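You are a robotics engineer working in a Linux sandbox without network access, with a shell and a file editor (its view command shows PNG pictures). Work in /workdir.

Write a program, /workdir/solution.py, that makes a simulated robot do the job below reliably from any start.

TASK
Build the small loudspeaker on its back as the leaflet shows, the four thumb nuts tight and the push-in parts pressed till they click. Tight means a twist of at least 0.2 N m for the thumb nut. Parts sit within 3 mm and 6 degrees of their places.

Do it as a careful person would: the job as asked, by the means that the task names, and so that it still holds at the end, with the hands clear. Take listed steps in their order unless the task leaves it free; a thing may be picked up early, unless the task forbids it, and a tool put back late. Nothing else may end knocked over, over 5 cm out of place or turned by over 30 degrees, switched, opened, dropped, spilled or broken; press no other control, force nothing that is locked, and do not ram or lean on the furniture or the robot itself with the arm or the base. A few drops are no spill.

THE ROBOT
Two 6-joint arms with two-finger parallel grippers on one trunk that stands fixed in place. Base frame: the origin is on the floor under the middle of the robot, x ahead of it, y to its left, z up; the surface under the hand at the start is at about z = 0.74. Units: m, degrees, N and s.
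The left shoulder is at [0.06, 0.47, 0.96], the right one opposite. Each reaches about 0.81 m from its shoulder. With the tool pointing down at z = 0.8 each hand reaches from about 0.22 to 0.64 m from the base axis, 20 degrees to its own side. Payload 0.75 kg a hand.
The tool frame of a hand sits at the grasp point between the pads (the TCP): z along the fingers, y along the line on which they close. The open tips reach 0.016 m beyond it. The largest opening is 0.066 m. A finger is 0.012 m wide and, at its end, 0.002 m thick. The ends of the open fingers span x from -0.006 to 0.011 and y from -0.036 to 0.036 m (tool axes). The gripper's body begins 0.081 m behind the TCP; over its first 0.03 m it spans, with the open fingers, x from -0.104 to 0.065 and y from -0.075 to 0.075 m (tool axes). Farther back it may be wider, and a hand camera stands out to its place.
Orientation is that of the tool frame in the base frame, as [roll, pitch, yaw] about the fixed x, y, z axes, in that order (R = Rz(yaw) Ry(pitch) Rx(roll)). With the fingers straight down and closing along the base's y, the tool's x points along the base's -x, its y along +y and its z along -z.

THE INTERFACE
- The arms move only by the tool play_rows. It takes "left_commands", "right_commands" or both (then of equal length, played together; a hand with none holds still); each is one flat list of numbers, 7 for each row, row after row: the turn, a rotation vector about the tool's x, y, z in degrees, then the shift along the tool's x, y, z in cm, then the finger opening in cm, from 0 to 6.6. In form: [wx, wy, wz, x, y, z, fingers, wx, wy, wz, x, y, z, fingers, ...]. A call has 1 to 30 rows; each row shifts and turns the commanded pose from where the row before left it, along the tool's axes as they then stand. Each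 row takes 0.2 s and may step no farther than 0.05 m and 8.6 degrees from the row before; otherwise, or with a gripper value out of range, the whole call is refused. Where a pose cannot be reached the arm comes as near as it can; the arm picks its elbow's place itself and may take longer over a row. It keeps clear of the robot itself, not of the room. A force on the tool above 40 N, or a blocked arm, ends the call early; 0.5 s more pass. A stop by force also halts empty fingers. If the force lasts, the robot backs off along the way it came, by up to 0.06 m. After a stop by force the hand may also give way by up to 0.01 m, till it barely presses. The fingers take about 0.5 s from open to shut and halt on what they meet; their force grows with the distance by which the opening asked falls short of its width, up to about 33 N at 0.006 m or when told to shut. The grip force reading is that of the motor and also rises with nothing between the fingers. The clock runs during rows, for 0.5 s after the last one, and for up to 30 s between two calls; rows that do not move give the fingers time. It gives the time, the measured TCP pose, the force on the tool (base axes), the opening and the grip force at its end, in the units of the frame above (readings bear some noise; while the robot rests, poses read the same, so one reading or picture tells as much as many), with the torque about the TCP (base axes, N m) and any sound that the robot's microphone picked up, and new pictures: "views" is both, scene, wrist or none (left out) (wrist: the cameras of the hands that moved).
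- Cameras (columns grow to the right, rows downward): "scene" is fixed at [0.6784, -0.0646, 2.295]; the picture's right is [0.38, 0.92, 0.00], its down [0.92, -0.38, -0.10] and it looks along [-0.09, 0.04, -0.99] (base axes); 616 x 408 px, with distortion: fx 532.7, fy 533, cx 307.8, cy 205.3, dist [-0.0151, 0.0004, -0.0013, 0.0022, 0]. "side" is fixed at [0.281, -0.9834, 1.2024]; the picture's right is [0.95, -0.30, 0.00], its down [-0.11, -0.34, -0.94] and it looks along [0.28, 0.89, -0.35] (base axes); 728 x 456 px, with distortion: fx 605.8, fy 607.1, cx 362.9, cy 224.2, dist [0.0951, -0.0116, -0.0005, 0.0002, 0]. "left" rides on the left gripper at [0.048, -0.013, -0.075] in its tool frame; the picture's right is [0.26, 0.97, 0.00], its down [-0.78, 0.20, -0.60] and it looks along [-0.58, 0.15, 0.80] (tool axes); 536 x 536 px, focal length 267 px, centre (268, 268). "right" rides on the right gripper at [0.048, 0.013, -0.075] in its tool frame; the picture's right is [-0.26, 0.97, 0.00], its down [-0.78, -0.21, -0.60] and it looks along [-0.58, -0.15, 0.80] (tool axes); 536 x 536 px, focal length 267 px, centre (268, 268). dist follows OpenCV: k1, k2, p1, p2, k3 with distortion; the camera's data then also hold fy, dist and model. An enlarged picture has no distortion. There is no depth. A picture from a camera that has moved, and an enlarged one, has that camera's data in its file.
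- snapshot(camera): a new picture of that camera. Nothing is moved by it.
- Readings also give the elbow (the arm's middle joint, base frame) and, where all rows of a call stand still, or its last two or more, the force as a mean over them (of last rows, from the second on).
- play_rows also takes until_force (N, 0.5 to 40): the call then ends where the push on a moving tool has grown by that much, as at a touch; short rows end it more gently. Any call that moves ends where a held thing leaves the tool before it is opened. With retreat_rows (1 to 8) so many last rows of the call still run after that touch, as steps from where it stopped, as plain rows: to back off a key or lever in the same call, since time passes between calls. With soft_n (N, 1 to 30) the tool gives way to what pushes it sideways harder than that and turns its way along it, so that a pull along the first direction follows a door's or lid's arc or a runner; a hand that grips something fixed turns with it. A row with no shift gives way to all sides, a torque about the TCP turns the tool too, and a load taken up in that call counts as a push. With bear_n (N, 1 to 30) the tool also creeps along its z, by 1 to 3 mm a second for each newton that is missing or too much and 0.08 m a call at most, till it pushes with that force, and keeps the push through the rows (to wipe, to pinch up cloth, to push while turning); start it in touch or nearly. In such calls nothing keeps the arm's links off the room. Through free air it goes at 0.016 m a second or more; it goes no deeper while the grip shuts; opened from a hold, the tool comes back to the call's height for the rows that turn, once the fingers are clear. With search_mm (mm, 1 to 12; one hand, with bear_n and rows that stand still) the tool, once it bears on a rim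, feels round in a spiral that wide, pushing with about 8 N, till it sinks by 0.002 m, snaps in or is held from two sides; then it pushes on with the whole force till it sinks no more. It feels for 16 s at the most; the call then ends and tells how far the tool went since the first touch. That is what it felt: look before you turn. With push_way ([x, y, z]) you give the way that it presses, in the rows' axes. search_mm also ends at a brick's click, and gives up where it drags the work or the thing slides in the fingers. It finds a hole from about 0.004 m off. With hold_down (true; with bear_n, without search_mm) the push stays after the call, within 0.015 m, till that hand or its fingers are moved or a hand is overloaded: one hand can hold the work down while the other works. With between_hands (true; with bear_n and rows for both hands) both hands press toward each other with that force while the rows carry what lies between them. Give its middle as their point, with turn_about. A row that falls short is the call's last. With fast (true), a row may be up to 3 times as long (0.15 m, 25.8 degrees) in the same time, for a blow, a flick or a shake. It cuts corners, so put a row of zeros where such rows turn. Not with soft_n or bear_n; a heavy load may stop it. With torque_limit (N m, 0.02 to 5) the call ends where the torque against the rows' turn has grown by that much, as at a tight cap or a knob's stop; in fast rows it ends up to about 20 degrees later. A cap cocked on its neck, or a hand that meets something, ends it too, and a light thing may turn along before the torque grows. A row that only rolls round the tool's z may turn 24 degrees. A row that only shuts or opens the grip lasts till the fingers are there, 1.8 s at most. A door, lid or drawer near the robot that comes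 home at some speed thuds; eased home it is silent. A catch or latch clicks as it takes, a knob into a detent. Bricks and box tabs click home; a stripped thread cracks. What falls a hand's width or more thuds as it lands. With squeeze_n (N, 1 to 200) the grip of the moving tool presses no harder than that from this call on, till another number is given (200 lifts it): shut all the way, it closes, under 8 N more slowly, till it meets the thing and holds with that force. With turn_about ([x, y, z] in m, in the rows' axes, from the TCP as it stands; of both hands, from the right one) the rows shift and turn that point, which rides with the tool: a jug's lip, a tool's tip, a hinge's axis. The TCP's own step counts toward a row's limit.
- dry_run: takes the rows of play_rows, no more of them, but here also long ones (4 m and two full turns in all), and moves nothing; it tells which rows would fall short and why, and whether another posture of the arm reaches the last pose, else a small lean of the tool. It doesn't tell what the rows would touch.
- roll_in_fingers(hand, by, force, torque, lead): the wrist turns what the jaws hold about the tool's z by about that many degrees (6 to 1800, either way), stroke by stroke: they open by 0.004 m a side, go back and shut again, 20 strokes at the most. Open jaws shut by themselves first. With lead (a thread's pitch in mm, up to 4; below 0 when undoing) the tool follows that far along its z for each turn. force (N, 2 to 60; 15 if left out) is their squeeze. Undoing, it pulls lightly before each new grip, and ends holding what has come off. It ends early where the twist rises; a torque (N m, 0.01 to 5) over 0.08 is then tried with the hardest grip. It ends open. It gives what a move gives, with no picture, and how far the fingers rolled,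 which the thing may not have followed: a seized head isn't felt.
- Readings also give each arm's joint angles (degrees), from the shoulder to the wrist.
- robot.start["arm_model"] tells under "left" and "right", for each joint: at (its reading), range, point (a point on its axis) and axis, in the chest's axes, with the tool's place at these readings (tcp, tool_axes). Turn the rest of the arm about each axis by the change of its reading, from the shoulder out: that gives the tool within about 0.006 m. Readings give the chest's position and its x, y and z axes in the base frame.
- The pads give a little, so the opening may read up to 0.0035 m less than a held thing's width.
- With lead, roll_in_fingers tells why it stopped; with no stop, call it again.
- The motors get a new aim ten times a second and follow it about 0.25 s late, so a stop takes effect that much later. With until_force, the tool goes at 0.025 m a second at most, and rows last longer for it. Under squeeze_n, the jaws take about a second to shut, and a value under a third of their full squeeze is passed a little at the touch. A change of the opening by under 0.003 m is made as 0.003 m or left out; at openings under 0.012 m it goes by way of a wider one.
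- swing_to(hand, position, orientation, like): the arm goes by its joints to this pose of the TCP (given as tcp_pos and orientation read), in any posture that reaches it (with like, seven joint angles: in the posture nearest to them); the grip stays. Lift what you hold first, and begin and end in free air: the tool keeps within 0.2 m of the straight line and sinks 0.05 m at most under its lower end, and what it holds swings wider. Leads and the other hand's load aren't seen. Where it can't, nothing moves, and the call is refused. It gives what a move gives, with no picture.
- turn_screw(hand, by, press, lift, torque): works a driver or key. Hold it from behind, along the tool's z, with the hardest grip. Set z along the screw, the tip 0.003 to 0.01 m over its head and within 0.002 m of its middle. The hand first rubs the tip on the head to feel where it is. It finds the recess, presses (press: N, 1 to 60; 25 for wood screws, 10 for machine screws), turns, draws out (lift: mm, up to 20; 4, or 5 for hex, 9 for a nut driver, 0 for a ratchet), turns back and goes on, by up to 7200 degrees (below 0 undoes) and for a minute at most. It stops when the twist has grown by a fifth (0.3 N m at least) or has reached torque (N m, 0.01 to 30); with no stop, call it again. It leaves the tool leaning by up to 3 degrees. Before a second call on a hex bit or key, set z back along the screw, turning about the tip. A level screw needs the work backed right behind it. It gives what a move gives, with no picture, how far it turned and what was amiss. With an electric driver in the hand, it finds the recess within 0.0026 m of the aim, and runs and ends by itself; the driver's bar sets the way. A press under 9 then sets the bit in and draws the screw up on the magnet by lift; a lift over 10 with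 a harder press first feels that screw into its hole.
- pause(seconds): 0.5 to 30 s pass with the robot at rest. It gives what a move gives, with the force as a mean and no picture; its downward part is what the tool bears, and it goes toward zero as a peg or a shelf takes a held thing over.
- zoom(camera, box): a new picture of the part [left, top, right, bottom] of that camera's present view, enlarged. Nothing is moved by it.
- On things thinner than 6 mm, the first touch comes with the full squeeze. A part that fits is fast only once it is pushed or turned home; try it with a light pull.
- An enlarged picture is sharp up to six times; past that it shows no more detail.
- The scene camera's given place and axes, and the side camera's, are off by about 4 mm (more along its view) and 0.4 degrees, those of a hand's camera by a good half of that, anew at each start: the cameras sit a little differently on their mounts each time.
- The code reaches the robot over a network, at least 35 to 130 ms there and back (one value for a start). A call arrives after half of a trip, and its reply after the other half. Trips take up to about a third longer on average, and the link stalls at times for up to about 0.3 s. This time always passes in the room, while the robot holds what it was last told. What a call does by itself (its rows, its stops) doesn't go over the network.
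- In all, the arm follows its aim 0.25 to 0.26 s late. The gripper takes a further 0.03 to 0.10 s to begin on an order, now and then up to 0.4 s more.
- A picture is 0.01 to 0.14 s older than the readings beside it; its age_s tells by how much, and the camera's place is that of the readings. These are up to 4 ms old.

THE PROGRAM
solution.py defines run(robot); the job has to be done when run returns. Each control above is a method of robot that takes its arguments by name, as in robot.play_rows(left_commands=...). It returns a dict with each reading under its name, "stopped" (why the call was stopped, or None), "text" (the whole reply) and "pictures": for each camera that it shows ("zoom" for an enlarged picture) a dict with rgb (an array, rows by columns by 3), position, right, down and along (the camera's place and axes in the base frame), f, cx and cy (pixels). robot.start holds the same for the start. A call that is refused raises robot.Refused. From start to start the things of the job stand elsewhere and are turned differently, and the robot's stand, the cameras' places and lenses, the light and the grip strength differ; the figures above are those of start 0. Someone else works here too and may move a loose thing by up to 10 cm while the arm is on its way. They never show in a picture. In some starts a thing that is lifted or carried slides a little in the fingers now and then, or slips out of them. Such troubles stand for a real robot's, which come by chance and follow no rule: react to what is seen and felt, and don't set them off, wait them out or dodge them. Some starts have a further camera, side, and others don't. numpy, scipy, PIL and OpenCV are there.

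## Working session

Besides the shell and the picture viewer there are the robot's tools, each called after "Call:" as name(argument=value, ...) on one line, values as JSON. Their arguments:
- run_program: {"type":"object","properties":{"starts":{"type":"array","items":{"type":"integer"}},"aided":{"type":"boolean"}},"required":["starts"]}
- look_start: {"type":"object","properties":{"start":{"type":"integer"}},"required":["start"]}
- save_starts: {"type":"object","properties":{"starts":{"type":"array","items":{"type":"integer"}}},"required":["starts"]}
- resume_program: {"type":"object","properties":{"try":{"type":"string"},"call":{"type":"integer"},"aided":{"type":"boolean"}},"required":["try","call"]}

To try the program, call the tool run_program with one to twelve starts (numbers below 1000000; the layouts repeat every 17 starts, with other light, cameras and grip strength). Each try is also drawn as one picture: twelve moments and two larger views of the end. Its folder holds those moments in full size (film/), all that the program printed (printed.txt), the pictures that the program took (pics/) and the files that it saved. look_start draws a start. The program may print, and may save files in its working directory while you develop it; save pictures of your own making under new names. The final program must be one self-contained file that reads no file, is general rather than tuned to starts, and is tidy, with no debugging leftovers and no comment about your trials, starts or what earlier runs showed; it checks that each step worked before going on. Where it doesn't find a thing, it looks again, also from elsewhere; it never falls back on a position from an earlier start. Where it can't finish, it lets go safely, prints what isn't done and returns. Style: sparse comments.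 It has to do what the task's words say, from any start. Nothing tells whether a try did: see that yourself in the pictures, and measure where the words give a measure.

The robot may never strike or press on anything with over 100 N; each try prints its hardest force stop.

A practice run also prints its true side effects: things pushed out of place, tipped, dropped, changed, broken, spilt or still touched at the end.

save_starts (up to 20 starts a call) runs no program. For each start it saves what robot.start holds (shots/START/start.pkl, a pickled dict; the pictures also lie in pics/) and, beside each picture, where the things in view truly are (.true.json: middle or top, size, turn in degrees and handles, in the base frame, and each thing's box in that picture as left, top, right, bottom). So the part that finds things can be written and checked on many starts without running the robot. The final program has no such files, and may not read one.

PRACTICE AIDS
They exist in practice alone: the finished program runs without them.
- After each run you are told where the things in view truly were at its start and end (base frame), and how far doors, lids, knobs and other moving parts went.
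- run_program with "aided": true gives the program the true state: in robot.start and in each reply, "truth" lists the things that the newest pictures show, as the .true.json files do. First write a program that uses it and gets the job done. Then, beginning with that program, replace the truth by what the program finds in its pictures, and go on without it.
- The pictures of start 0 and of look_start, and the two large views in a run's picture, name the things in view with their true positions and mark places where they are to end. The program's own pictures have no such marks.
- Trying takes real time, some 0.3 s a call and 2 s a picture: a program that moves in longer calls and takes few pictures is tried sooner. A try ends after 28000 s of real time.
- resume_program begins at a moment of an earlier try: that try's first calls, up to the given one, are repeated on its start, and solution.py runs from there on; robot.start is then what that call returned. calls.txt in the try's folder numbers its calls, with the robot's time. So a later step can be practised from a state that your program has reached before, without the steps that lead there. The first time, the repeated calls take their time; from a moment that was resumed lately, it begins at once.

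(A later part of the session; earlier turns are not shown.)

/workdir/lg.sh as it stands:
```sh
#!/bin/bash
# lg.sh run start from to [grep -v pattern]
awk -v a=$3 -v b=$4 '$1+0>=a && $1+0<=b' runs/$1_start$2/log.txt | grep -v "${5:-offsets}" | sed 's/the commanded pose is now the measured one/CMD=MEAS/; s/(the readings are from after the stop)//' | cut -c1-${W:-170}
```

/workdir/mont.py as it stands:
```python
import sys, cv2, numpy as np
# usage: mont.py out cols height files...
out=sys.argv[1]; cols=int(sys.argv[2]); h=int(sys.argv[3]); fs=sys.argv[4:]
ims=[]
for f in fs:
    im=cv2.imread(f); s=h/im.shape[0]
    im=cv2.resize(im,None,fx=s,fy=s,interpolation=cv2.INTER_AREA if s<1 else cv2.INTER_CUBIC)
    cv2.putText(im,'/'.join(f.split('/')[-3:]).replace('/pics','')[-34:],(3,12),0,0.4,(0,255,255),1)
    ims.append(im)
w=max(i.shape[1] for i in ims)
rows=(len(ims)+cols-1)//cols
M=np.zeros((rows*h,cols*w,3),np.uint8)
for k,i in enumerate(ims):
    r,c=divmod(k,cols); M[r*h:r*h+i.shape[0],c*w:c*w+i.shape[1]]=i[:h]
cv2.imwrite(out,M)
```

View /tmp/m.png

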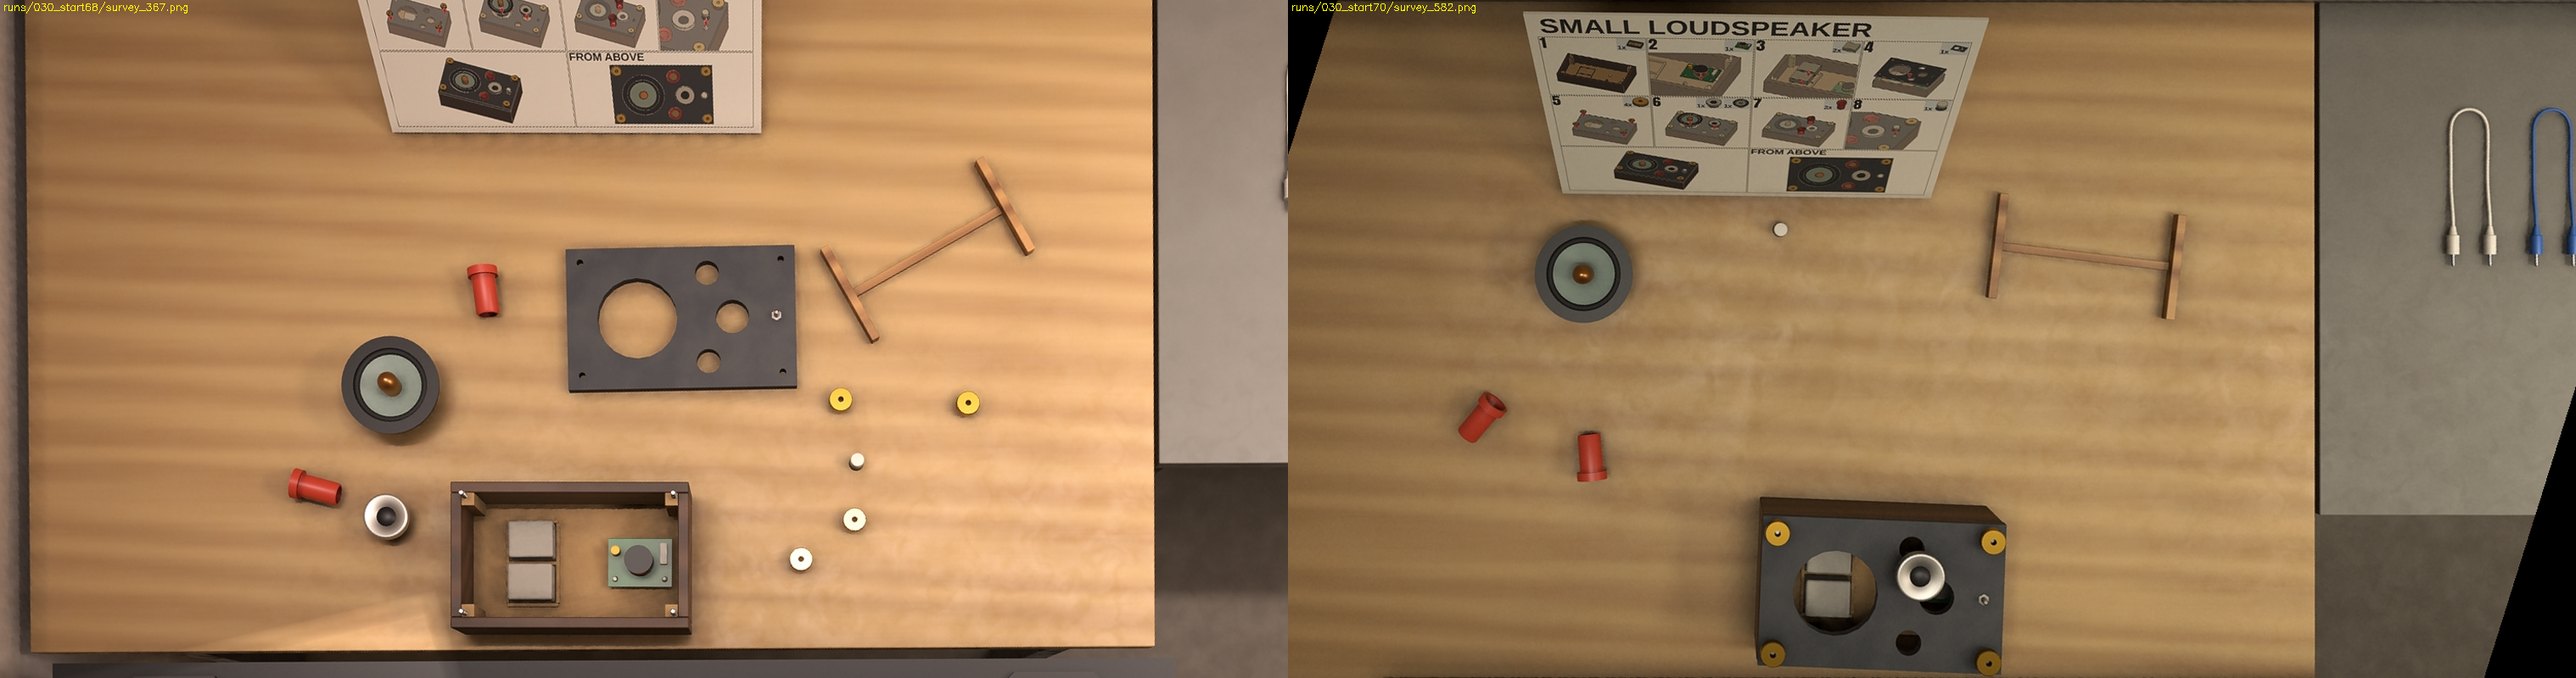

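```bash
cd /workdir && for d in runs/030*; do echo "$d"; awk '/TRUTH cabinet/{gsub(/[\[\],]/," "); printf "%s(%d,%d,%d) ", k, $4*1000, $5*1000, $7} /SEATED/{k=substr($3,1,3)} END{print ""}' $d/log.txt; done; grep -h SEARCHED runs/02*/log.txt runs/030*/log.txt | awk '{print $3, int($4)}' | sort | uniq -c | head -40
```

```text
runs/030_start68
(295,51,-91) boa(295,51,-91) blo(295,51,-91) blo(295,51,-90) baf(295,51,-90) nut(294,51,-90) nut(294,50,-90) nut(293,51,-90) nut(293,50,-90) twe(291,52,-90) woo(291,52,-90) ven(291,52,-90) 
runs/030_start69
(300,22,92) boa(300,22,92) blo(300,22,92) blo(300,21,92) baf(300,21,92) nut(300,20,92) nut(300,18,92) nut(301,19,91) nut(301,16,91) twe(301,16,91) woo(301,16,91) 
runs/030_start70
(297,60,-89) boa(297,60,-89) blo(297,60,-89) blo(298,61,-88) blo(298,61,-88) baf(298,61,-88) nut(298,59,-88) nut(296,51,-91) nut(296,50,-91) nut(294,50,-92) 
runs/030_start71
(303,48,-91) boa(303,48,-91) blo(303,48,-91) blo(303,48,-91) baf(304,48,-91) nut(306,48,-92) nut(306,8,-96) nut(307,9,-96) nut(306,11,-97) twe(305,14,-98) woo(305,14,-98) ven(305,14,-98) ven(304,14,-98) kno(306,17,-97) 
runs/030_start72
(302,57,-93) boa(302,57,-93) blo(302,57,-93) blo(302,57,-93) baf(303,55,-92) nut(302,56,-93) nut(303,54,-93) nut(302,67,-90) nut(301,64,-90) twe(299,67,-90) woo(298,67,-90) ven(298,67,-90) 
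runs/030_start73
(304,22,-92) (295,50,-90) boa(292,50,-91) blo(292,55,-91) blo(291,52,-91) blo(292,62,-91) 
runs/030_start74
(292,54,-102) boa(290,56,-102) blo(290,56,-102) blo(289,57,-101) baf(288,53,-101) nut(286,52,-101) nut(289,51,-101) nut(288,51,-101) nut(289,51,-100) twe(288,52,-100) woo(288,52,-101) ven(288,52,-101) 
runs/030_start75
(299,30,-91) boa(299,30,-91) blo(299,30,-91) blo(299,30,-91) baf(299,30,-91) nut(298,31,-91) nut(298,27,-92) nut(297,27,-92) nut(296,26,-92) twe(295,28,-92) woo(295,28,-92) ven(295,28,-92) 
runs/030_start76
(299,50,-90) boa(299,50,-90) blo(299,50,-90) blo(299,51,-90) baf(298,48,-90) nut(292,62,-91) nut(293,62,-91) nut(293,60,-92) nut(294,61,-92) twe(292,63,-92) woo(292,63,-92) ven(292,63,-92) 
runs/030_start78
(302,28,93) boa(302,28,93) blo(302,28,93) blo(302,28,93) baf(302,28,93) nut(301,25,92) nut(300,26,91) nut(299,23,91) nut(300,23,91) twe(300,23,91) woo(299,25,91) 
runs/030_start80
(303,47,-89) boa(303,47,-89) blo(303,48,-89) blo(303,48,-89) baf(302,46,-89) nut(301,46,-89) nut(301,46,-90) nut(300,49,-89) nut(299,46,-89) twe(298,44,-89) woo(298,44,-89) ven(298,45,-90) ven(297,48,-89) ven(297,54,-92) kno(297,54,-92) 
runs/030_start82
(299,45,-95) boa(299,45,-95) blo(299,45,-95) blo(296,63,-93) baf(296,63,-93) nut(296,62,-93) nut(295,60,-94) nut(295,60,-94) nut(267,28,-94) twe(267,28,-94) woo(267,28,-94) ven(267,28,-94) 
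      1 baffle 0
      1 baffle 1
      1 baffle 13
      4 baffle 16
      1 baffle 17
      7 baffle 18
      3 baffle 19
      3 baffle 20
      1 baffle 21
      1 baffle 22
      1 baffle 9
      1 block 1
      5 block 2
      2 block 3
      4 block 4
      1 board -1
      1 board 2
```

```bash
cd /workdir && for d in runs/030*; do echo "$d"; grep -h "FED \(tweeter\|woofer\|vent\|knob\)\|WIGGLED \(tweeter\|woofer\|vent\|knob\)\|SUNK\|PRESSED\|heard\|SEATED \(tweeter\|woofer\|vent\|knob\)" $d/log.txt | sed 's/.*heard: /*/; s/^[0-9]* //; s/limit.*//; s/SEATED \([a-z]*\) \([0-9.]*\)/=\2/' | tr '\n' ' ' | sed 's/FED/\n  /g'; echo; done
```

```text
runs/030_start68

   tweeter 18.176  WIGGLED tweeter 12.293 SUNK 2.918 PRESSED 14 2.174 *snap stops so far: 1, the hardest at 40 N PRESSED 28 0.934 =0.918 [-0.2 -0.4 1.7] [0.8 -0.1 -0.0] 
   woofer 4.561  SUNK 1.465 PRESSED 14 0.848 *snap stops so far: 1, the hardest at 40 N PRESSED 28 -2.654 =0.648 [0.1 0.0 -0.3] [-0.1 -0.3 -0.0] 
   vent 38.024  SUNK 0.947 *snap stops so far: 1, the hardest at 40 N PRESSED 14 -0.437 =0.829 [-0.1 0.1 0.5] [-0.2 -0.3 -0.0] 
runs/030_start69

   tweeter 17.293  SUNK 2.218 PRESSED 14 2.17 PRESSED 28 2.458 *snap TOP PRESSED -1.464 =0.932 [-0.1 0.3 1.1] [-0.3 -0.4 -0.0] 
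   woofer 4.447  SUNK 3.027 PRESSED 14 4.902 PRESSED 28 2.741 *snap TOP PRESSED -1.255 =0.639 [-0.0 -0.1 -0.0] [-0.0 -0.2 -0.0] 
runs/030_start70

runs/030_start71

   tweeter 20.537  WIGGLED tweeter 19.705 WIGGLED tweeter 15.02 SUNK 9.442 PRESSED 14 8.568 PRESSED 28 1.7 *snap TOP PRESSED -1.139 =0.915 [-0.1 0.3 0.9] [0.1 0.1 -0.0] 
   woofer 3.495  SUNK 1.583 PRESSED 14 1.561 *snap PRESSED 28 -0.591 =0.681 [0.0 0.0 -0.1] [0.0 -0.1 -0.0] 
   vent 38.491  SUNK 4.909 *snap PRESSED 14 -0.079 =0.892 [-0.0 0.1 0.2] [-0.1 -0.1 0.0] 
   vent 36.905  SUNK 8.353 *snap PRESSED 14 -0.458 =0.895 [0.1 0.2 0.3] [-0.0 0.1 0.0] 
   knob 5.623  SUNK 0.393 *snap stops so far: 1, the hardest at 56 N PRESSED 14 -1.713 =0.802 [0.3 0.1 -0.8] [1.0 -0.1 0.0] 
runs/030_start72

   tweeter 18.148  WIGGLED tweeter 11.505 SUNK 2.289 PRESSED 14 1.285 *snap PRESSED 28 0.532 =0.92 [-0.1 -0.3 1.3] [0.5 -0.2 -0.0] 
   woofer 5.263  WIGGLED woofer 1.347 SUNK 0.426 PRESSED 14 0.736 *snap PRESSED 28 -4.97 =0.704 [-0.1 0.7 -0.2] [-0.3 -0.2 -0.0] 
   vent 36.786  SUNK 1.26 *snap PRESSED 14 -0.027 =0.897 [-0.0 0.2 0.3] [-0.3 0.1 0.0] 
runs/030_start73
*snap 
runs/030_start74

   tweeter 16.744  SUNK 2.722 PRESSED 14 2.32 *snap PRESSED 28 1.836 =0.861 [0.1 -0.5 1.6] [0.5 0.0 -0.0] 
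   woofer 4.56  SUNK 3.638 PRESSED 14 0.536 *snap PRESSED 28 -4.846 =0.682 [-0.0 -0.1 0.0] [0.1 -0.2 -0.0] 
   vent 37.585  SUNK 1.376 *snap PRESSED 14 -1.198 =0.892 [-0.1 0.0 0.6] [-0.1 -0.1 0.0] 
runs/030_start75

   tweeter 18.865  WIGGLED tweeter 11.582 SUNK 4.618 PRESSED 14 2.341 *snap PRESSED 28 0.834 =0.955 [0.0 -0.3 1.5] [0.6 0.1 -0.0] 
   woofer 4.71  SUNK 1.314 PRESSED 14 1.118 *snap PRESSED 28 -4.682 =0.691 [0.0 0.2 -0.3] [-0.1 -0.3 0.0] 
   vent 37.511  SUNK 2.646 PRESSED 14 2.203 *snap *pop PRESSED 28 2.665 =0.855 [-0.0 0.2 1.5] [-0.2 0.0 -0.0] 
runs/030_start76

   tweeter 18.512  WIGGLED tweeter 12.253 SUNK 3.058 PRESSED 14 2.149 PRESSED 28 3.02 *snap TOP PRESSED -2.615 =0.754 [1.1 -0.6 -0.5] [0.2 2.3 0.0] 
   woofer 6.379  WIGGLED woofer 1.605 SUNK 1.52 PRESSED 14 1.364 *snap PRESSED 28 -3.283 =0.706 [0.4 0.8 -0.3] [-0.4 -0.0 0.0] 
   vent 39.216  WIGGLED vent 33.306 SUNK 4.173 PRESSED 14 0.695 *snap PRESSED 28 1.133 =0.862 [0.0 0.5 0.5] [-0.4 -0.2 -0.0] 
runs/030_start78

   tweeter 15.774  SUNK 2.549 *snap PRESSED 14 1.299 =0.737 [-0.6 -1.2 -2.1] [1.1 -0.3 0.0] 
   woofer 7.138  WIGGLED woofer 1.22 SUNK 1.032 PRESSED 14 1.365 *snap PRESSED 28 -3.841 =0.755 [-0.1 -0.0 -0.1] [0.2 -0.2 -0.0] 
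runs/030_start80

   tweeter 18.38  WIGGLED tweeter 18.295 WIGGLED tweeter 10.38 SUNK 7.063 PRESSED 14 -0.369 PRESSED 28 0.267 *snap TOP PRESSED 0.256 =0.783 [1.1 -0.6 -0.4] [0.4 2.2 0.0] 
   woofer 4.463  SUNK 0.764 PRESSED 14 0.404 *snap PRESSED 28 -6.707 =0.719 [0.0 -0.0 -0.2] [-0.0 -0.2 -0.0] 
   vent 37.95  SUNK 1.841 *snap PRESSED 14 0.275 =0.876 [-0.1 -0.1 0.2] [0.1 -0.0 -0.0] 
   vent 37.802  SUNK 2.145 PRESSED 14 1.142 PRESSED 28 1.478 *snap TOP PRESSED -1.091 =0.866 [0.2 4.1 -0.1] [-3.0 -0.1 0.0] =0.931 [0.2 -0.2 0.1] [0.0 -0.0 -0.0] 
   knob 5.712  SUNK 2.212 *snap PRESSED 14 -1.543 =0.97 [-0.2 0.3 -1.0] [0.4 -0.2 -0.0] 
runs/030_start82
*snap 
   tweeter 15.978  SUNK 2.579 PRESSED 14 2.43 *snap PRESSED 28 0.665 =0.857 [0.1 -0.4 1.5] [0.6 0.1 -0.0] 
   woofer 4.612  SUNK 3.918 PRESSED 14 1.426 *snap PRESSED 28 -2.499 =0.699 [0.2 1.1 -0.3] [-0.6 -0.1 0.0] 
   vent 37.973  SUNK 1.429 *snap PRESSED 14 0.668 =0.848 [-0.1 0.3 0.5] [-0.2 -0.4 0.0] 
```

```bash
cd /workdir && for s in 73 82 75; do echo == $s; grep -n -B7 -A6 "heard" runs/030_start$s/log.txt | grep -v "offsets\| fit " | cut -c1-170 | if [ $s = 75 ]; then grep -B8 -A12 "pop"; else head -22; fi; done; grep -h "heard" runs/0[12]*/log.txt | sed 's/.*heard: //' | cut -c1-12 | sort | uniq -c
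```

```text
== 73
336-148 FED board -0.239 limit 2.0
338-149 hold board [ 2.5  2.5 25.8] [-0.003 -0.015 -1.   ]
341-149 MISS board [-0.4 -0.1 -0.0] [0.1 -0.2 0.1]
342-149 TRUTH board [0.295, -0.022, 0.77] -90.0 1 [0.757, 0.783]
343:150 call l 218.6 [296.5 -23.1 773.4] 48.5 [6.1, -8.5, 8.8] -0.05 139.7 heard: snap
344-151 call l 220.0 [296.4 -23.7 800.1] 49.0 [-0.9, 2.4, -6.2] 0.03 139.7
345-151 rise [-0.3 -0.2 -1.1] [-0.1 0.0 -0.0]
349-152 SEATED board 0.874 [-0.4 -0.1 -0.8] [0.2 -0.3 -0.1]
== 82
243-106 MISS board [1.6 1.2 0.6] [-0.2 -0.0 -0.1]
244-106 TRUTH board [0.295, -0.026, 0.781] -95.0 1 [0.768, 0.794]
245-107 call l 140.4 [290.4 -38.2 793.6] 30.5 [4.5, -8.9, 13.8] -0.04 -31.1
246-107 FED board 8.742 limit 3.9
247-108 call l 141.4 [290.4 -38.2 793.1] 30.5 [6.0, -10.7, 15.8] -0.11 -31.1
248-109 call l 146.4 [288.3 -37.2 785.9] 30.5 [3.7, -7.6, 7.1] 0.1 -30.4
249-109 WIGGLED board 1.087
250:110 call l 147.4 [287.5 -37.4 784.1] 30.5 [5.0, -11.9, 13.8] 0.04 -30.5 heard: snap
251-110 FED board -0.756 limit 2.0
253-111 hold board [ 2.9  0.2 22.8] [ 0.001 -0.002 -1.   ]
256-111 MISS board [-1.0 -0.0 -0.5] [-0.7 -0.1 -0.3]
--
1583-607 call l 1156.6 [259.3 -35.5 861.7] 48.9 [3.4, -6.1, 3.8] -0.04 123.9
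1584-607 FED tweeter 15.978 limit 18.0
1585-608 call l 1158.0 [259.2 -36.2 848.3] 48.9 [4.3, -13.3, 13.2] 0.0 123.8
1586-608 SUNK 2.579
1587-609 call l 1160.9 [259.3 -36.6 848.1] 48.9 [3.8, -9.4, 17.2] -0.08 123.8
1588-610 call l 1161.7 [259.4 -36.5 848.2] 48.9 [-2.0, 3.7, 10.6] -0.01 123.8
1589-610 PRESSED 14 2.43
1590:611 call l 1164.7 [258.8 -36.1 846.3] 48.9 [4.4, -9.2, 32.7] -0.22 123.5 heard: snap
1591-612 call l 1165.6 [259.1 -35.8 846.5] 48.9 [0.3, 1.7, 9.8] -0.09 123.5
1592-612 PRESSED 28 0.665
== 75
1380-540 call l 983.2 [249.2  -0.1 878.4] 30.4 [0.8, -3.5, 4.1] -0.05 65.0
1381-540 FED vent 37.511 limit 38.8
1382-541 call l 985.8 [249.4  -1.  843.5] 30.4 [2.7, -3.9, 9.1] -0.03 64.9
1383-541 SUNK 2.646
1384-542 call l 988.8 [249.6  -1.2 843. ] 30.4 [3.5, -7.1, 18.0] -0.05 65.0
1385-543 call l 989.6 [249.6  -1.2 843.1] 30.4 [-1.2, 1.0, 10.6] -0.03 65.0
1386-543 PRESSED 14 2.203
1387:544 call l 992.6 [249.6  -0.8 843.3] 30.7 [0.7, -2.8, 34.4] -0.01 65.0 heard: snap
1388:545 call l 993.4 [249.6  -0.7 843.6] 30.4 [-1.2, 2.6, 10.3] 0.0 65.0 heard: pop
1389-545 PRESSED 28 2.665
1390-546 call l 995.3 [249.6  -2.3 844.7] 53.3 [2.0, -6.7, 2.6] 0.01 65.0
1391-547 call l 996.7 [249.6  -2.  868.5] 53.6 [0.6, 1.1, -7.8] -0.02 65.0
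1392-547 rise [0.2 0.3 0.8] [0.0 0.1 -0.0]
      2 snap
      1 snap stopped
```

```bash
cd /workdir && for d in runs/030*; do echo "$d $(grep -h 'FED board\|WIGGLED board\|SEARCHED board\|SEATED board' $d/log.txt | cut -d' ' -f2-8 | tr '\n' ';') $(grep -h 'TRUTH board' $d/log.txt | tail -1)"; done; ls start0/pics shots/0 shots/0/pics 2>/dev/null | head -40
```

```text
runs/030_start68 FED board 3.564 limit 3.9;FED board 0.268 limit 2.0;SEATED board 0.883 [0.2 -0.3 0.5] [0.2; 161 TRUTH board [0.295, -0.021, 0.77] -91.0 0 [0.757, 0.782]
runs/030_start69 FED board 1.607 limit 3.9;FED board 0.267 limit 2.0;SEATED board 0.922 [-0.0 -0.3 0.8] [-0.2; 128 TRUTH board [0.298, 0.093, 0.77] 92.0 0 [0.757, 0.782]
runs/030_start70 FED board 2.262 limit 3.9;FED board -0.041 limit 2.0;SEATED board 0.924 [0.2 -0.5 0.6] [0.3; 128 TRUTH board [0.299, -0.013, 0.77] -89.0 0 [0.757, 0.782]
runs/030_start71 FED board 2.257 limit 3.9;FED board 0.06 limit 2.0;SEATED board 0.935 [-0.1 -0.2 0.5] [0.3; 102 TRUTH board [0.302, -0.024, 0.77] -91.0 0 [0.757, 0.782]
runs/030_start72 FED board 2.578 limit 3.9;FED board -0.158 limit 2.0;SEATED board 0.896 [0.2 0.6 0.6] [-0.1; 140 TRUTH board [0.298, -0.015, 0.77] -94.0 0 [0.757, 0.782]
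runs/030_start73 FED board 2.21 limit 3.9;FED board -0.239 limit 2.0;SEATED board 0.874 [-0.4 -0.1 -0.8] [0.2; 152 TRUTH board [0.291, -0.022, 0.769] -91.0 0 [0.756, 0.781]
runs/030_start74 FED board 7.895 limit 3.9;WIGGLED board 0.002;FED board -0.288 limit 2.0;SEATED board 0.932 [-0.5 -0.1 0.5] [0.2; 103 TRUTH board [0.275, -0.015, 0.77] -102.0 0 [0.757, 0.782]
runs/030_start75 FED board 1.896 limit 3.9;FED board 0.602 limit 2.0;SEATED board 0.901 [0.0 -0.3 0.6] [0.2; 119 TRUTH board [0.298, -0.042, 0.77] -91.0 0 [0.757, 0.782]
runs/030_start76 FED board 3.027 limit 3.9;FED board 0.281 limit 2.0;SEATED board 0.896 [0.1 -0.7 0.8] [0.1; 106 TRUTH board [0.299, -0.022, 0.77] -90.0 0 [0.757, 0.782]
runs/030_start78 FED board 2.989 limit 3.9;FED board 0.084 limit 2.0;SEATED board 0.915 [-0.1 0.1 0.5] [-0.4; 113 TRUTH board [0.298, 0.099, 0.77] 92.0 0 [0.757, 0.782]
runs/030_start80 FED board 3.335 limit 3.9;FED board -0.179 limit 2.0;SEATED board 0.923 [0.5 -0.4 0.5] [0.1; 81 TRUTH board [0.304, -0.025, 0.77] -89.0 0 [0.757, 0.782]
runs/030_start82 FED board 8.742 limit 3.9;WIGGLED board 1.087;FED board -0.756 limit 2.0;SEATED board 0.808 [0.1 0.1 -0.1] [-0.7; 114 TRUTH board [0.293, -0.026, 0.769] -95.0 0 [0.756, 0.781]
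shots/0:
pics
start.pkl

shots/0/pics:
000_left.json
000_left.png
000_left.true.json
000_right.json
000_right.png
000_right.true.json
000_scene.json
000_scene.png
000_scene.true.json
000_side.json
000_side.png
000_side.true.json

start0/pics:
000_left.json
000_left.png
000_right.json
000_right.png
000_scene.json
000_scene.png
000_side.json
000_side.png
```

```bash
cd /workdir && ls runs/00[1-3]*/pics | head -60; ls pics | head -40; grep -l "zoom" runs/001*/calls.txt
```

```text
runs/002_start0/pics:
000_left.json
000_left.png
000_right.json
000_right.png
000_scene.json
000_scene.png
000_side.json
000_side.png
001_zoom.json
001_zoom.png
002_zoom.json
002_zoom.png
003_zoom.json
003_zoom.png
004_zoom.json
004_zoom.png
005_zoom.json
005_zoom.png
006_zoom.json
006_zoom.png

runs/003_start0/pics:
000_left.json
000_left.png
000_right.json
000_right.png
000_scene.json
000_scene.png
000_side.json
000_side.png
007_left.json
007_left.png
008_zoom.json
008_zoom.png
009_zoom.json
009_zoom.png
010_zoom.json
010_zoom.png
011_zoom.json
011_zoom.png
012_zoom.json
012_zoom.png
013_zoom.json
013_zoom.png
014_zoom.json
014_zoom.png
015_zoom.json
015_zoom.png
016_zoom.json
016_zoom.png
017_zoom.json
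017_zoom.png
018_zoom.json
018_zoom.png
019_zoom.json
019_zoom.pnggrep: runs/001*/calls.txt: No such file or directory
```

```bash
cd /workdir && ls runs | head -12; python3 mont.py /tmp/m.png 6 300 runs/002_start0/pics/00[1-6]_zoom.png runs/003_start0/pics/0*_zoom.png
```

```text
002_start0
003_start0
004_start1
004_start13
004_start3
005_start7
006_start14
007_start13
008_start1
008_start13
008_start4
008_start7
```

View /tmp/m.png

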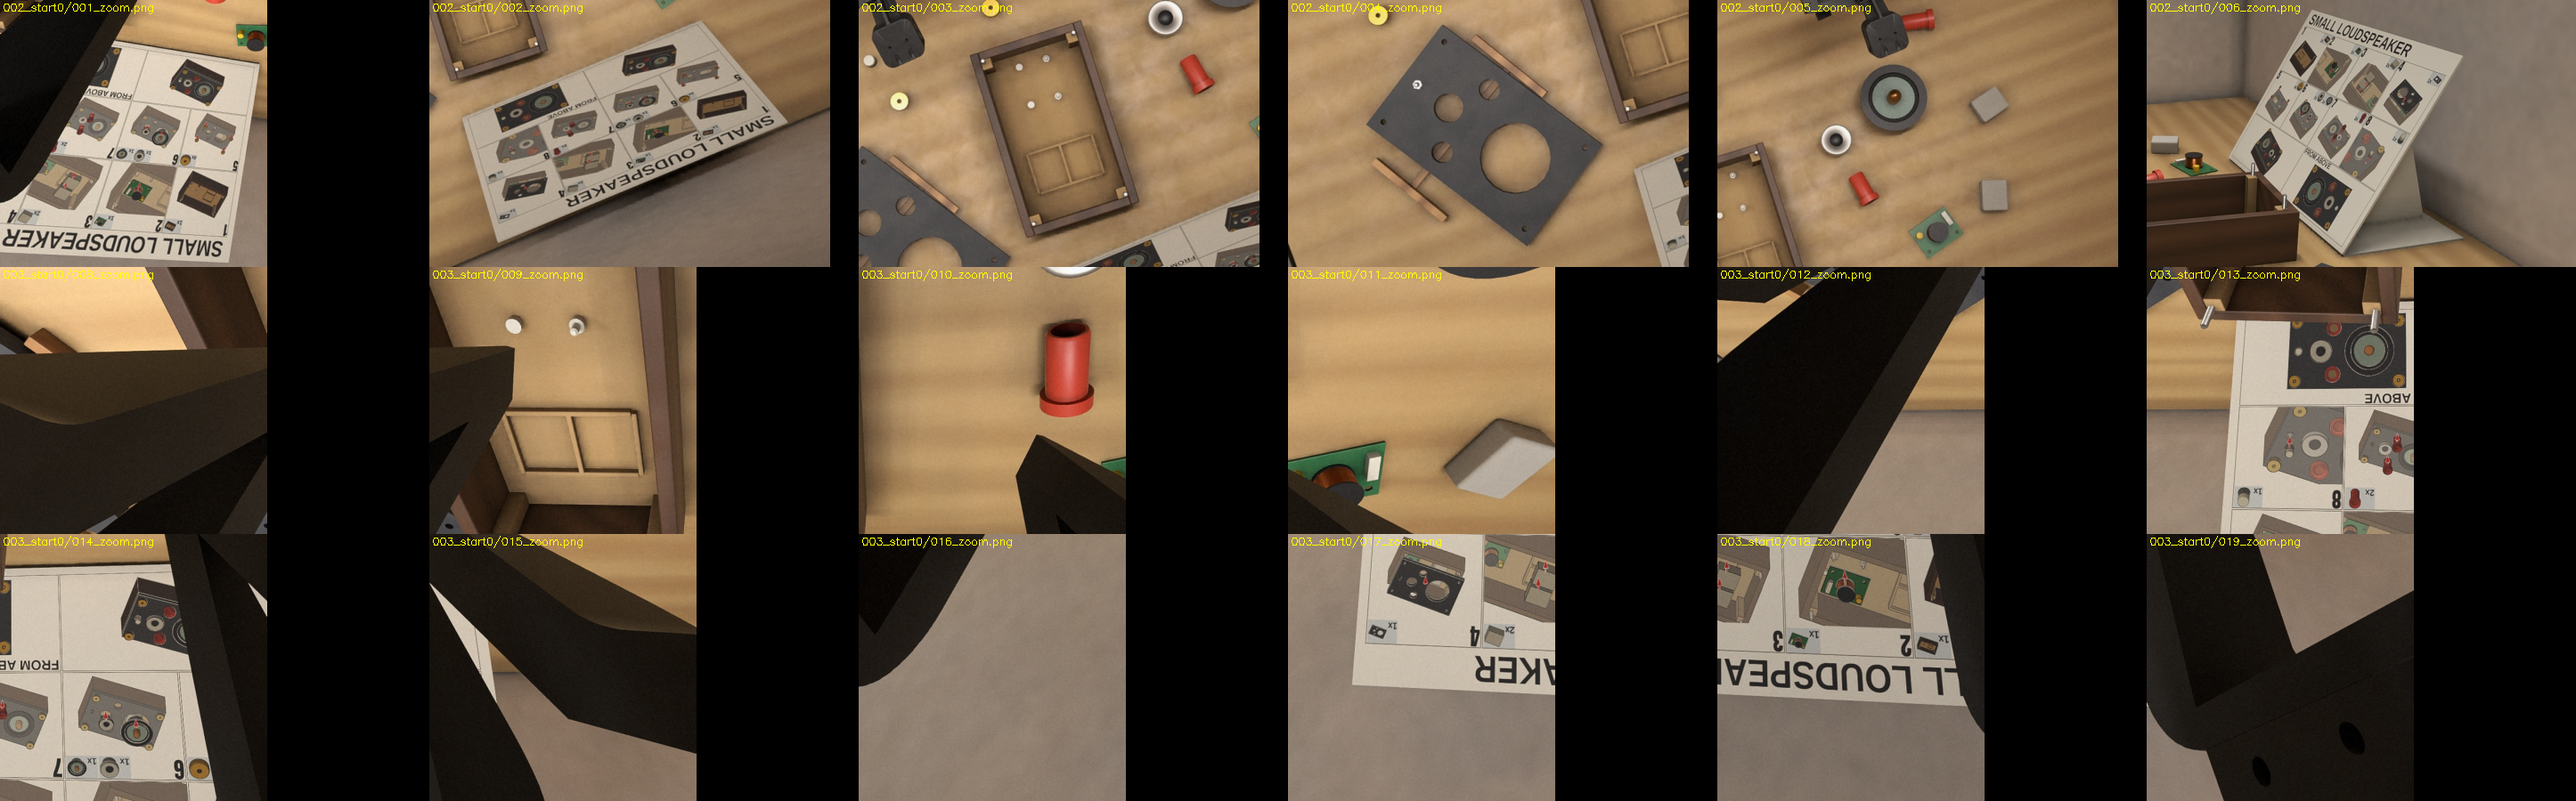

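```bash
cd /workdir && W=150 ./lg.sh 030 71 309 352 "offsets\|rise \[\|cand \|found " | cut -c1-130; echo;  W=150 ./lg.sh 030 82 543 582 "offsets\|rise \[\|cand \|found "| cut -c1-130
```

```text
309 fit 120 baffle q 0.09 n 498 [0.1 0.2 -0.0] [-0.0 0.0 0.0]
309 fit 121 baffle q 0.38 n 487 [6.1 -1.7 0.1] [0.0 -0.0 -4.2]
309 fit 122 baffle q 0.82 n 486 [2.3 -38.9 0.4] [0.0 -0.1 -4.2]
310 call r 512.3 [ 340.8 -124.   903.6] 12.2 [-8.2, -10.5, 0.1] -0.02 0.5
311 fit 123 baffle q 0.82 n 263 [-0.6 -1.5 0.9] [0.1 0.0 0.1]
311 fit 124 nut q 0.94 n 39 [0.8 -0.3 3.1] [-1.0 -0.0 -0.1]
311 fit 125 nut q 0.95 n 39 [-0.2 -0.7 -1.1] [-1.1 0.8 -0.0]
311 AT SEAT nut 0.945 [-0.2 -0.7 5.9] [-1.1 0.8 -0.0]
312 call r 514.5 [ 341.2 -123.8  903.5] 40.0 [0.9, 0.5, -0.4] -0.01 0.5
313 call r 515.5 [ 356.4 -107.1  895.7] 40.0 [-9.0, -11.3, -1.5] 0.0 0.2
314 call r 517.4 [ 359.8 -104.4  882.9] 40.0 [1.3, 3.0, 5.3] -0.05 -0.3
314 descend miss [-0.4 0.4 1.1] [-0.1 0.2 0.2] lead [-0.1 -0.4  0.4 -0.1 -0.6  0. ]
315 fit 126 baffle q 0.71 n 219 [-0.2 0.0 0.8] [0.0 0.1 0.0]
316 call r 519.8 [ 359.9 -104.2  851.4] 40.0 [1.8, 2.8, 4.9] -0.04 -0.1
316 descend miss [-0.2 0.3 -0.4] [0.4 -0.1 -0.1] lead [-0.1 -0.3  0.1 -0.3 -0.1  0. ]
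317 call r 522.3 [ 356.6 -105.4  844.5] 40.0 [3.0, 4.3, 0.8] -0.05 -156.2
317 err [-0.914 -2.145 -1.054] bias [0. 0. 0.]
318 call r 527.1 [ 359.5 -106.6  843.7] 26.2 [9.4, 12.0, 3.2] 0.01 156.0
318 STROKE 314 312.979 False -0.01 26.2
319 call r 532.0 [ 356.5 -107.6  841.6] 40.0 [6.1, 6.1, -0.7] -0.03 -155.9
319 err [-0.816  0.075  1.851] bias [-0.457 -1.072 -0.316]
320 call r 536.8 [ 357.7 -110.8  840.7] 26.2 [7.0, 8.3, 4.0] -0.03 156.5
320 STROKE 626.979 313.486 False 0.03 26.2
321 call r 540.6 [ 355.6 -107.6  840.8] 40.3 [6.9, 7.8, -0.3] 0.01 -156.1
321 err [0.092 0.056 2.65 ] bias [-0.865 -1.035  0.609]
322 call r 545.5 [ 356.5 -110.4  840.2] 26.2 [6.0, 7.1, 2.2] -0.03 155.9
322 STROKE 940.465 313.079 False 0.03 26.2
323 call r 549.4 [ 354.7 -107.1  841.7] 40.3 [6.1, 9.2, -1.4] 0.04 -156.6
323 err [ 1.006 -0.473  1.745] bias [-0.819 -1.007  1.934]
324 call r 554.2 [ 356.2 -108.9  841.1] 26.2 [8.3, 10.3, 1.5] 0.02 156.2
324 STROKE 1253.544 313.282 False -0.02 26.2
325 call r 558.5 [ 354.5 -108.4  841. ] 40.3 [8.3, 10.7, -1.3] -0.06 -156.1
325 err [1.207 0.842 2.444] bias [-0.316 -1.243  2.807]
326 call r 563.4 [ 357.7 -109.7  843. ] 24.3 [7.3, 8.4, 1.3] 0.02 156.3
326 STROKE 1566.827 313.38 False -0.02 24.3
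327 call r 566.9 [ 359.4 -103.2  850.7] 40.3 [2.5, 3.8, 2.9] -0.02 -68.5
327 err [-2.51  -0.346 -7.243] bias [ 0.287 -0.822  4.029]
328 call r 568.5 [ 359.3 -102.2  849.4] 40.3 [-2.2, -1.4, 1.5] 0.05 -10.9
328 err [ 0.454 -1.302 -5.906] bias [-0.968 -0.995  1.856]
329 call r 570.2 [ 358.7 -103.8  846.6] 40.3 [5.7, 5.4, 1.5] -0.03 -68.9
329 err [-1.861  0.252 -3.118] bias [-0.741 -1.647  0.084]
330 call r 578.0 [ 361.8 -108.3  845.7] 24.0 [-1.5, -2.3, 4.5] 0.12 69.0
330 STROKE 1880.206 139.056 False -0.12 24.0
331 call r 581.1 [ 358.5 -104.4  845. ] 40.0 [5.6, 5.2, 2.3] -0.03 -68.6
331 err [-1.639  0.859 -1.534] bias [-1.672 -1.521 -0.851]
332 call r 588.1 [ 360.7 -108.1  844.5] 24.0 [1.1, 1.6, 3.8] 0.1 68.6
332 STROKE 2019.263 138.694 False -0.1 24.0
333 call r 590.8 [ 356.1 -104.2  843.6] 40.0 [1.7, 3.5, 0.6] 0.03 -68.6
333 err [ 0.736  0.651 -0.142] bias [-2.491 -1.091 -1.311]
334 call r 594.8 [ 357.1 -104.6  843.6] 24.0 [-3.9, -6.2, -0.1] -0.13 -18.1 stopped in row 13 (right hand): the torque grew by the
334 STROKE 2157.956 51.862 True 0.13 24.0
335 call r 595.8 [ 356.9 -104.7  843.7] 40.0 [-5.0, -5.5, -1.6] -0.05 -19.0
336 call r 596.7 [ 356.6 -104.2  843.7] 40.0 [-3.2, -3.0, -0.2] 0.07 -18.9
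337 call r 598.3 [ 356.3 -104.1  843.8] 40.0 [-0.6, -0.7, -0.7] -0.02 -69.2
337 err [ 0.518  0.527 -0.346] bias [-2.123 -0.766 -1.354]
338 call r 600.0 [ 355.4 -103.8  843.7] 24.0 [-1.4, -2.3, -0.5] -0.36 -60.9 stopped in row 5 (right hand): the torque grew by the 
338 STROKE 2209.818 9.132 True 0.36 24.0
339 call r 601.1 [ 355.2 -104.   843.8] 40.0 [-3.8, -3.1, -0.7] -0.02 -62.9
340 call r 602.3 [ 355.8 -102.8  892.2] 40.0 [-1.2, -1.4, -7.1] 0.01 -64.9
341 fit 127 baffle q 0.88 n 366 [-0.1 -0.0 0.3] [-0.0 -0.0 -0.3]
341 fit 128 nut q 0.94 n 65 [0.3 -0.2 -0.8] [-1.1 -0.1 -0.0]
341 SEATED nut 0.938 [0.3 0.0 -0.8] [-1.1 -0.1 -0.0]
341 TRUTH nut [0.358, -0.112, 0.831] -90.0 0 [0.824, 0.838]
341 TRUTH cabinet [0.306, 0.008, 0.785] -96.0 0 [0.74, 0.831]
341 CHECKPOINT nut
341 RELAY nut left tilt -41.0 pen 0.0 [ 0.527 -0.054  0.74 ] [0.47 0.16 0.74] [-0.  0.  1.]
342 call l 604.2 [ 54.2 179.4 987.3] 45.8 [-1.1, -3.9, 2.3] -0.05 -3.7
343 call r 605.9 [  61.2 -174.   982.3] 40.0 [-0.1, 10.7, 0.1] 0.01 0.1
344 call l 608.1 [524.3 -44.9 813.4] 45.8 [-14.6, 17.5, 3.7] 0.01 4.0
345 call l 610.6 [531.  -46.2 796.9] 45.8 [5.3, -4.8, 4.2] 0.06 3.7
345 descend miss [-0.1 2.3 -4.5] [0.4 0.8 -0.0] lead [-0.3 -0.3  0.1  0.5 -0.6 -0.6]
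346 fit 129 nut q 0.91 n 90 [-0.7 0.7 -0.4] [0.3 0.5 0.0]
347 call l 613.4 [529.4 -46.8 760.9] 45.8 [-15.6, 19.3, 12.1] 0.2 5.2
347 descend miss [-1.7 0.8 -0.1] [0.1 0.2 0.0] lead [-0.2 -0.  -0.4  0.4 -0.5 -0.4]
348 call l 616.2 [531.3 -47.6 761. ] 45.4 [-8.7, 9.7, 8.3] -0.05 5.1
348 descend miss [0.2 -0.0 0.0] [0.1 -0.0 -0.0] lead [-0.2 -0.1 -0.2  0.3 -0.7 -0.4]
349 call l 617.9 [529.7 -50.  760.8] 24.0 [-11.3, 12.8, 7.2] 0.03 5.2
349 GRIP nut gap 24.0 width 26.0
350 call l 619.3 [533.3 -53.5 806.5] 24.0 [14.1, -15.7, -6.3] 0.0 4.8
351 fit 130 nut q 0.74 n 111 [0.1 0.0 0.1] [-0.6 -0.6 -0.0]
351 fit 131 nut q 0.75 n 111 [0.3 -0.1 0.1] [-0.8 -0.7 -0.0]
351 hold nut [ 9.9  0.1 15.4] [-0.647  0.002 -0.762]
352 call l 621.0 [534.1 -54.2 838.2] 24.0 [3.0, -4.0, -6.2] 0.0 4.7

543 fit 254 baffle q 0.93 n 200 [0.8 3.5 -0.1] [-0.1 0.1 0.1]
543 fit 255 nut q 1.0 n 31 [1.4 1.7 2.8] [-1.4 -0.6 -0.0]
543 fit 256 nut q 1.0 n 32 [-0.2 -0.1 0.2] [-2.3 0.7 0.0]
543 AT SEAT nut 1.0 [1.4 1.7 3.8] [-1.4 -0.6 -0.0]
544 call r 1019.7 [ 195.  -114.3  903.5] 40.0 [-3.3, -8.9, 0.4] -0.05 -0.2
545 call r 1020.6 [205.  -87.3 894. ] 40.0 [-4.2, -11.2, -0.8] 0.06 -0.2
546 call r 1022.4 [207.8 -82.9 879. ] 40.0 [0.4, 1.8, 4.8] -0.06 -0.1
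546 descend miss [0.4 0.4 0.5] [0.1 -0.1 0.1] lead [-0.2 -0.3  0.2  0.  -0.3 -0.2]
547 fit 257 baffle q 0.87 n 415 [0.5 0.1 0.2] [-0.2 0.0 -0.0]
548 call r 1024.7 [206.8 -83.4 849.1] 40.0 [0.5, 1.2, 5.2] -0.04 -0.1
548 descend miss [-0.4 0.4 0.1] [0.0 0.1 0.2] lead [-0.2 -0.3  0.2 -0.1 -0.3 -0. ]
549 call r 1027.0 [202.8 -88.8 840.8] 40.0 [3.3, 8.7, 0.6] -0.05 -156.3
549 err [-0.147 -1.535  2.098] bias [0. 0. 0.]
550 call r 1031.8 [204.2 -91.  840.5] 24.3 [0.6, 5.3, 0.2] 0.07 155.8
550 STROKE 314 312.802 False -0.07 24.3
551 call r 1035.8 [202.9 -90.2 840.5] 40.2 [4.0, 11.3, 1.4] 0.03 -156.3
551 err [-0.273 -0.143  2.401] bias [-0.074 -0.768  1.049]
552 call r 1040.2 [203.7 -91.5 840.1] 24.3 [2.5, 5.9, 0.4] -0.03 155.8
552 STROKE 626.802 312.885 False 0.03 24.3
553 call r 1044.2 [202.1 -90.3 841.7] 40.2 [2.9, 10.1, -1.2] 0.04 -156.4
553 err [ 0.569 -0.053  1.213] bias [-0.21  -0.839  2.249]
554 call r 1048.7 [205.1 -92.  841.3] 24.6 [3.6, 5.7, 4.1] 0.01 155.6
554 STROKE 939.687 312.596 False -0.01 24.6
555 call r 1052.9 [202.3 -89.3 843.8] 40.5 [1.5, 5.5, -0.3] -0.01 -156.9
555 err [ 0.405 -1.067 -0.928] bias [ 0.075 -0.866  2.856]
556 call r 1057.3 [204.9 -90.6 842.6] 24.6 [3.0, 9.6, 0.8] -0.01 155.6
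556 STROKE 1252.283 312.675 False 0.01 24.6
557 call r 1061.1 [202.4 -90.7 841.4] 40.5 [2.2, 11.5, -1.2] -0.02 -156.1
557 err [0.241 0.356 1.505] bias [ 0.277 -1.399  2.577]
558 call r 1065.7 [204.2 -93.3 841. ] 24.3 [1.2, 3.0, -5.3] 0.03 155.4
558 STROKE 1564.958 312.451 False -0.03 24.3
559 call r 1069.1 [203.8 -87.1 846. ] 40.5 [-0.2, -3.8, -1.6] 0.03 -68.9
559 err [-1.264  0.924 -3.166] bias [ 0.398 -1.221  3.33 ]
560 call r 1075.7 [206.7 -88.8 845.6] 24.0 [-0.2, 1.5, 4.0] 0.07 68.5
560 STROKE 1877.408 138.626 False -0.07 24.0
561 call r 1078.3 [203.8 -85.6 845.9] 40.2 [-0.1, -0.8, 0.9] -0.02 -68.7
561 err [-1.272 -0.563 -3.088] bias [-0.235 -0.759  2.38 ]
562 call r 1084.9 [206.7 -87.9 845.3] 24.0 [-2.7, -2.8, 2.5] 0.07 68.3
562 STROKE 2016.035 138.395 False -0.07 24.0
563 call r 1087.5 [203.6 -86.2 844.7] 40.0 [2.9, 6.7, -0.5] -0.03 -69.0
563 err [-1.111  0.025 -1.891] bias [-0.871 -1.041  1.454]
564 call r 1094.1 [205.4 -88.2 844.1] 24.0 [0.2, 2.3, 0.2] 0.07 68.4
564 STROKE 2154.429 138.476 False -0.07 24.0
565 call r 1096.7 [203.2 -85.4 844.6] 40.0 [2.2, 3.8, 0.6] 0.02 -69.0
565 err [-0.709 -0.775 -1.796] bias [-1.426 -1.028  0.887]
566 call r 1103.0 [205.3 -86.7 844.3] 24.0 [0.1, 0.2, 0.0] -0.25 30.1 stopped in row 22 (right hand): the torque grew by the amoun
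566 STROKE 2292.905 100.141 True 0.25 24.0
567 call r 1103.9 [205.3 -86.6 844.3] 40.0 [-1.2, -2.8, -1.1] 0.01 29.2
568 call r 1104.7 [205.3 -86.5 844.4] 40.0 [-0.5, -3.1, -1.9] 0.06 29.4
569 call r 1106.7 [202.6 -86.2 843.7] 40.0 [1.0, 3.3, -1.2] 0.07 -68.8
569 err [-0.077  0.035 -0.863] bias [-1.781 -1.416  0.348]
570 call r 1108.7 [202.9 -86.5 843.8] 24.0 [0.3, 0.1, 0.3] -0.31 -54.3 stopped in row 6 (right hand): the torque grew by the amoun
570 STROKE 2393.047 15.74 True 0.31 24.0
571 call r 1109.6 [202.9 -86.5 843.8] 39.7 [1.5, 1.9, 0.2] -0.08 -55.6
572 call r 1110.8 [203.9 -85.4 889.2] 40.0 [-0.9, -0.7, -7.6] -0.02 -57.5
573 fit 258 baffle q 0.81 n 347 [-1.2 -0.5 0.0] [-0.0 0.1 -0.3]
573 fit 259 nut q 0.93 n 68 [0.3 0.7 1.2] [1.1 1.0 -0.0]
573 SEATED nut 0.926 [0.4 0.5 1.2] [1.1 1.0 -0.0]
573 TRUTH nut [0.196, -0.082, 0.831] -34.0 0 [0.824, 0.838]
573 TRUTH cabinet [0.267, 0.028, 0.785] -94.0 0 [0.74, 0.831]
573 CHECKPOINT tweeter
573 RELAY tweeter left tilt -20.0 pen 0.0 [0.615 0.181 0.74 ] [0.515 0.235 0.74 ] [0. 0. 1.]
574 call l 1112.7 [ 52.6 175.  988.6] 65.9 [0.3, 2.2, -0.4] -0.01 -0.3
575 call r 1114.3 [  69.  -185.6  979.8] 40.0 [1.1, 9.2, -0.6] 0.09 -0.6
576 call l 1116.3 [608.5 167.8 840.3] 65.9 [-16.4, 8.4, 1.7] 0.02 -3.6
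577 call l 1118.7 [613.7 166.7 822.9] 65.9 [3.9, -1.0, 4.2] -0.06 -3.9
577 descend miss [-0.5 1.1 -2.0] [0.3 0.2 -0.0] lead [-0.  -0.4  0.1 -0.3 -0.3  0. ]
578 fit 260 tweeter q 0.85 n 160 [-3.5 4.9 -1.1] [-0.2 0.1 0.0]
579 call l 1121.0 [609.9 171.2 782.9] 65.9 [2.7, -1.7, 3.8] -0.05 -5.0
579 descend miss [-1.3 0.5 -0.8] [-0.1 0.1 -0.2] lead [-0.1 -0.2 -0.3 -0.1 -0.1 -0.3]
580 call l 1122.5 [609.9 171.1 782.6] 48.6 [-3.5, 2.1, 5.1] -0.01 -5.0
580 GRIP tweeter gap 48.6 width 50.0
581 call l 1123.9 [609.6 171.3 816.4] 48.6 [-1.2, 1.3, -7.6] 0.0 -5.0
582 fit 261 tweeter q 0.91 n 205 [0.2 -0.3 -0.5] [-0.1 -0.5 -0.0]
582 hold tweeter [11.5 -0.1 36.7] [-0.332 -0.005 -0.943]
```

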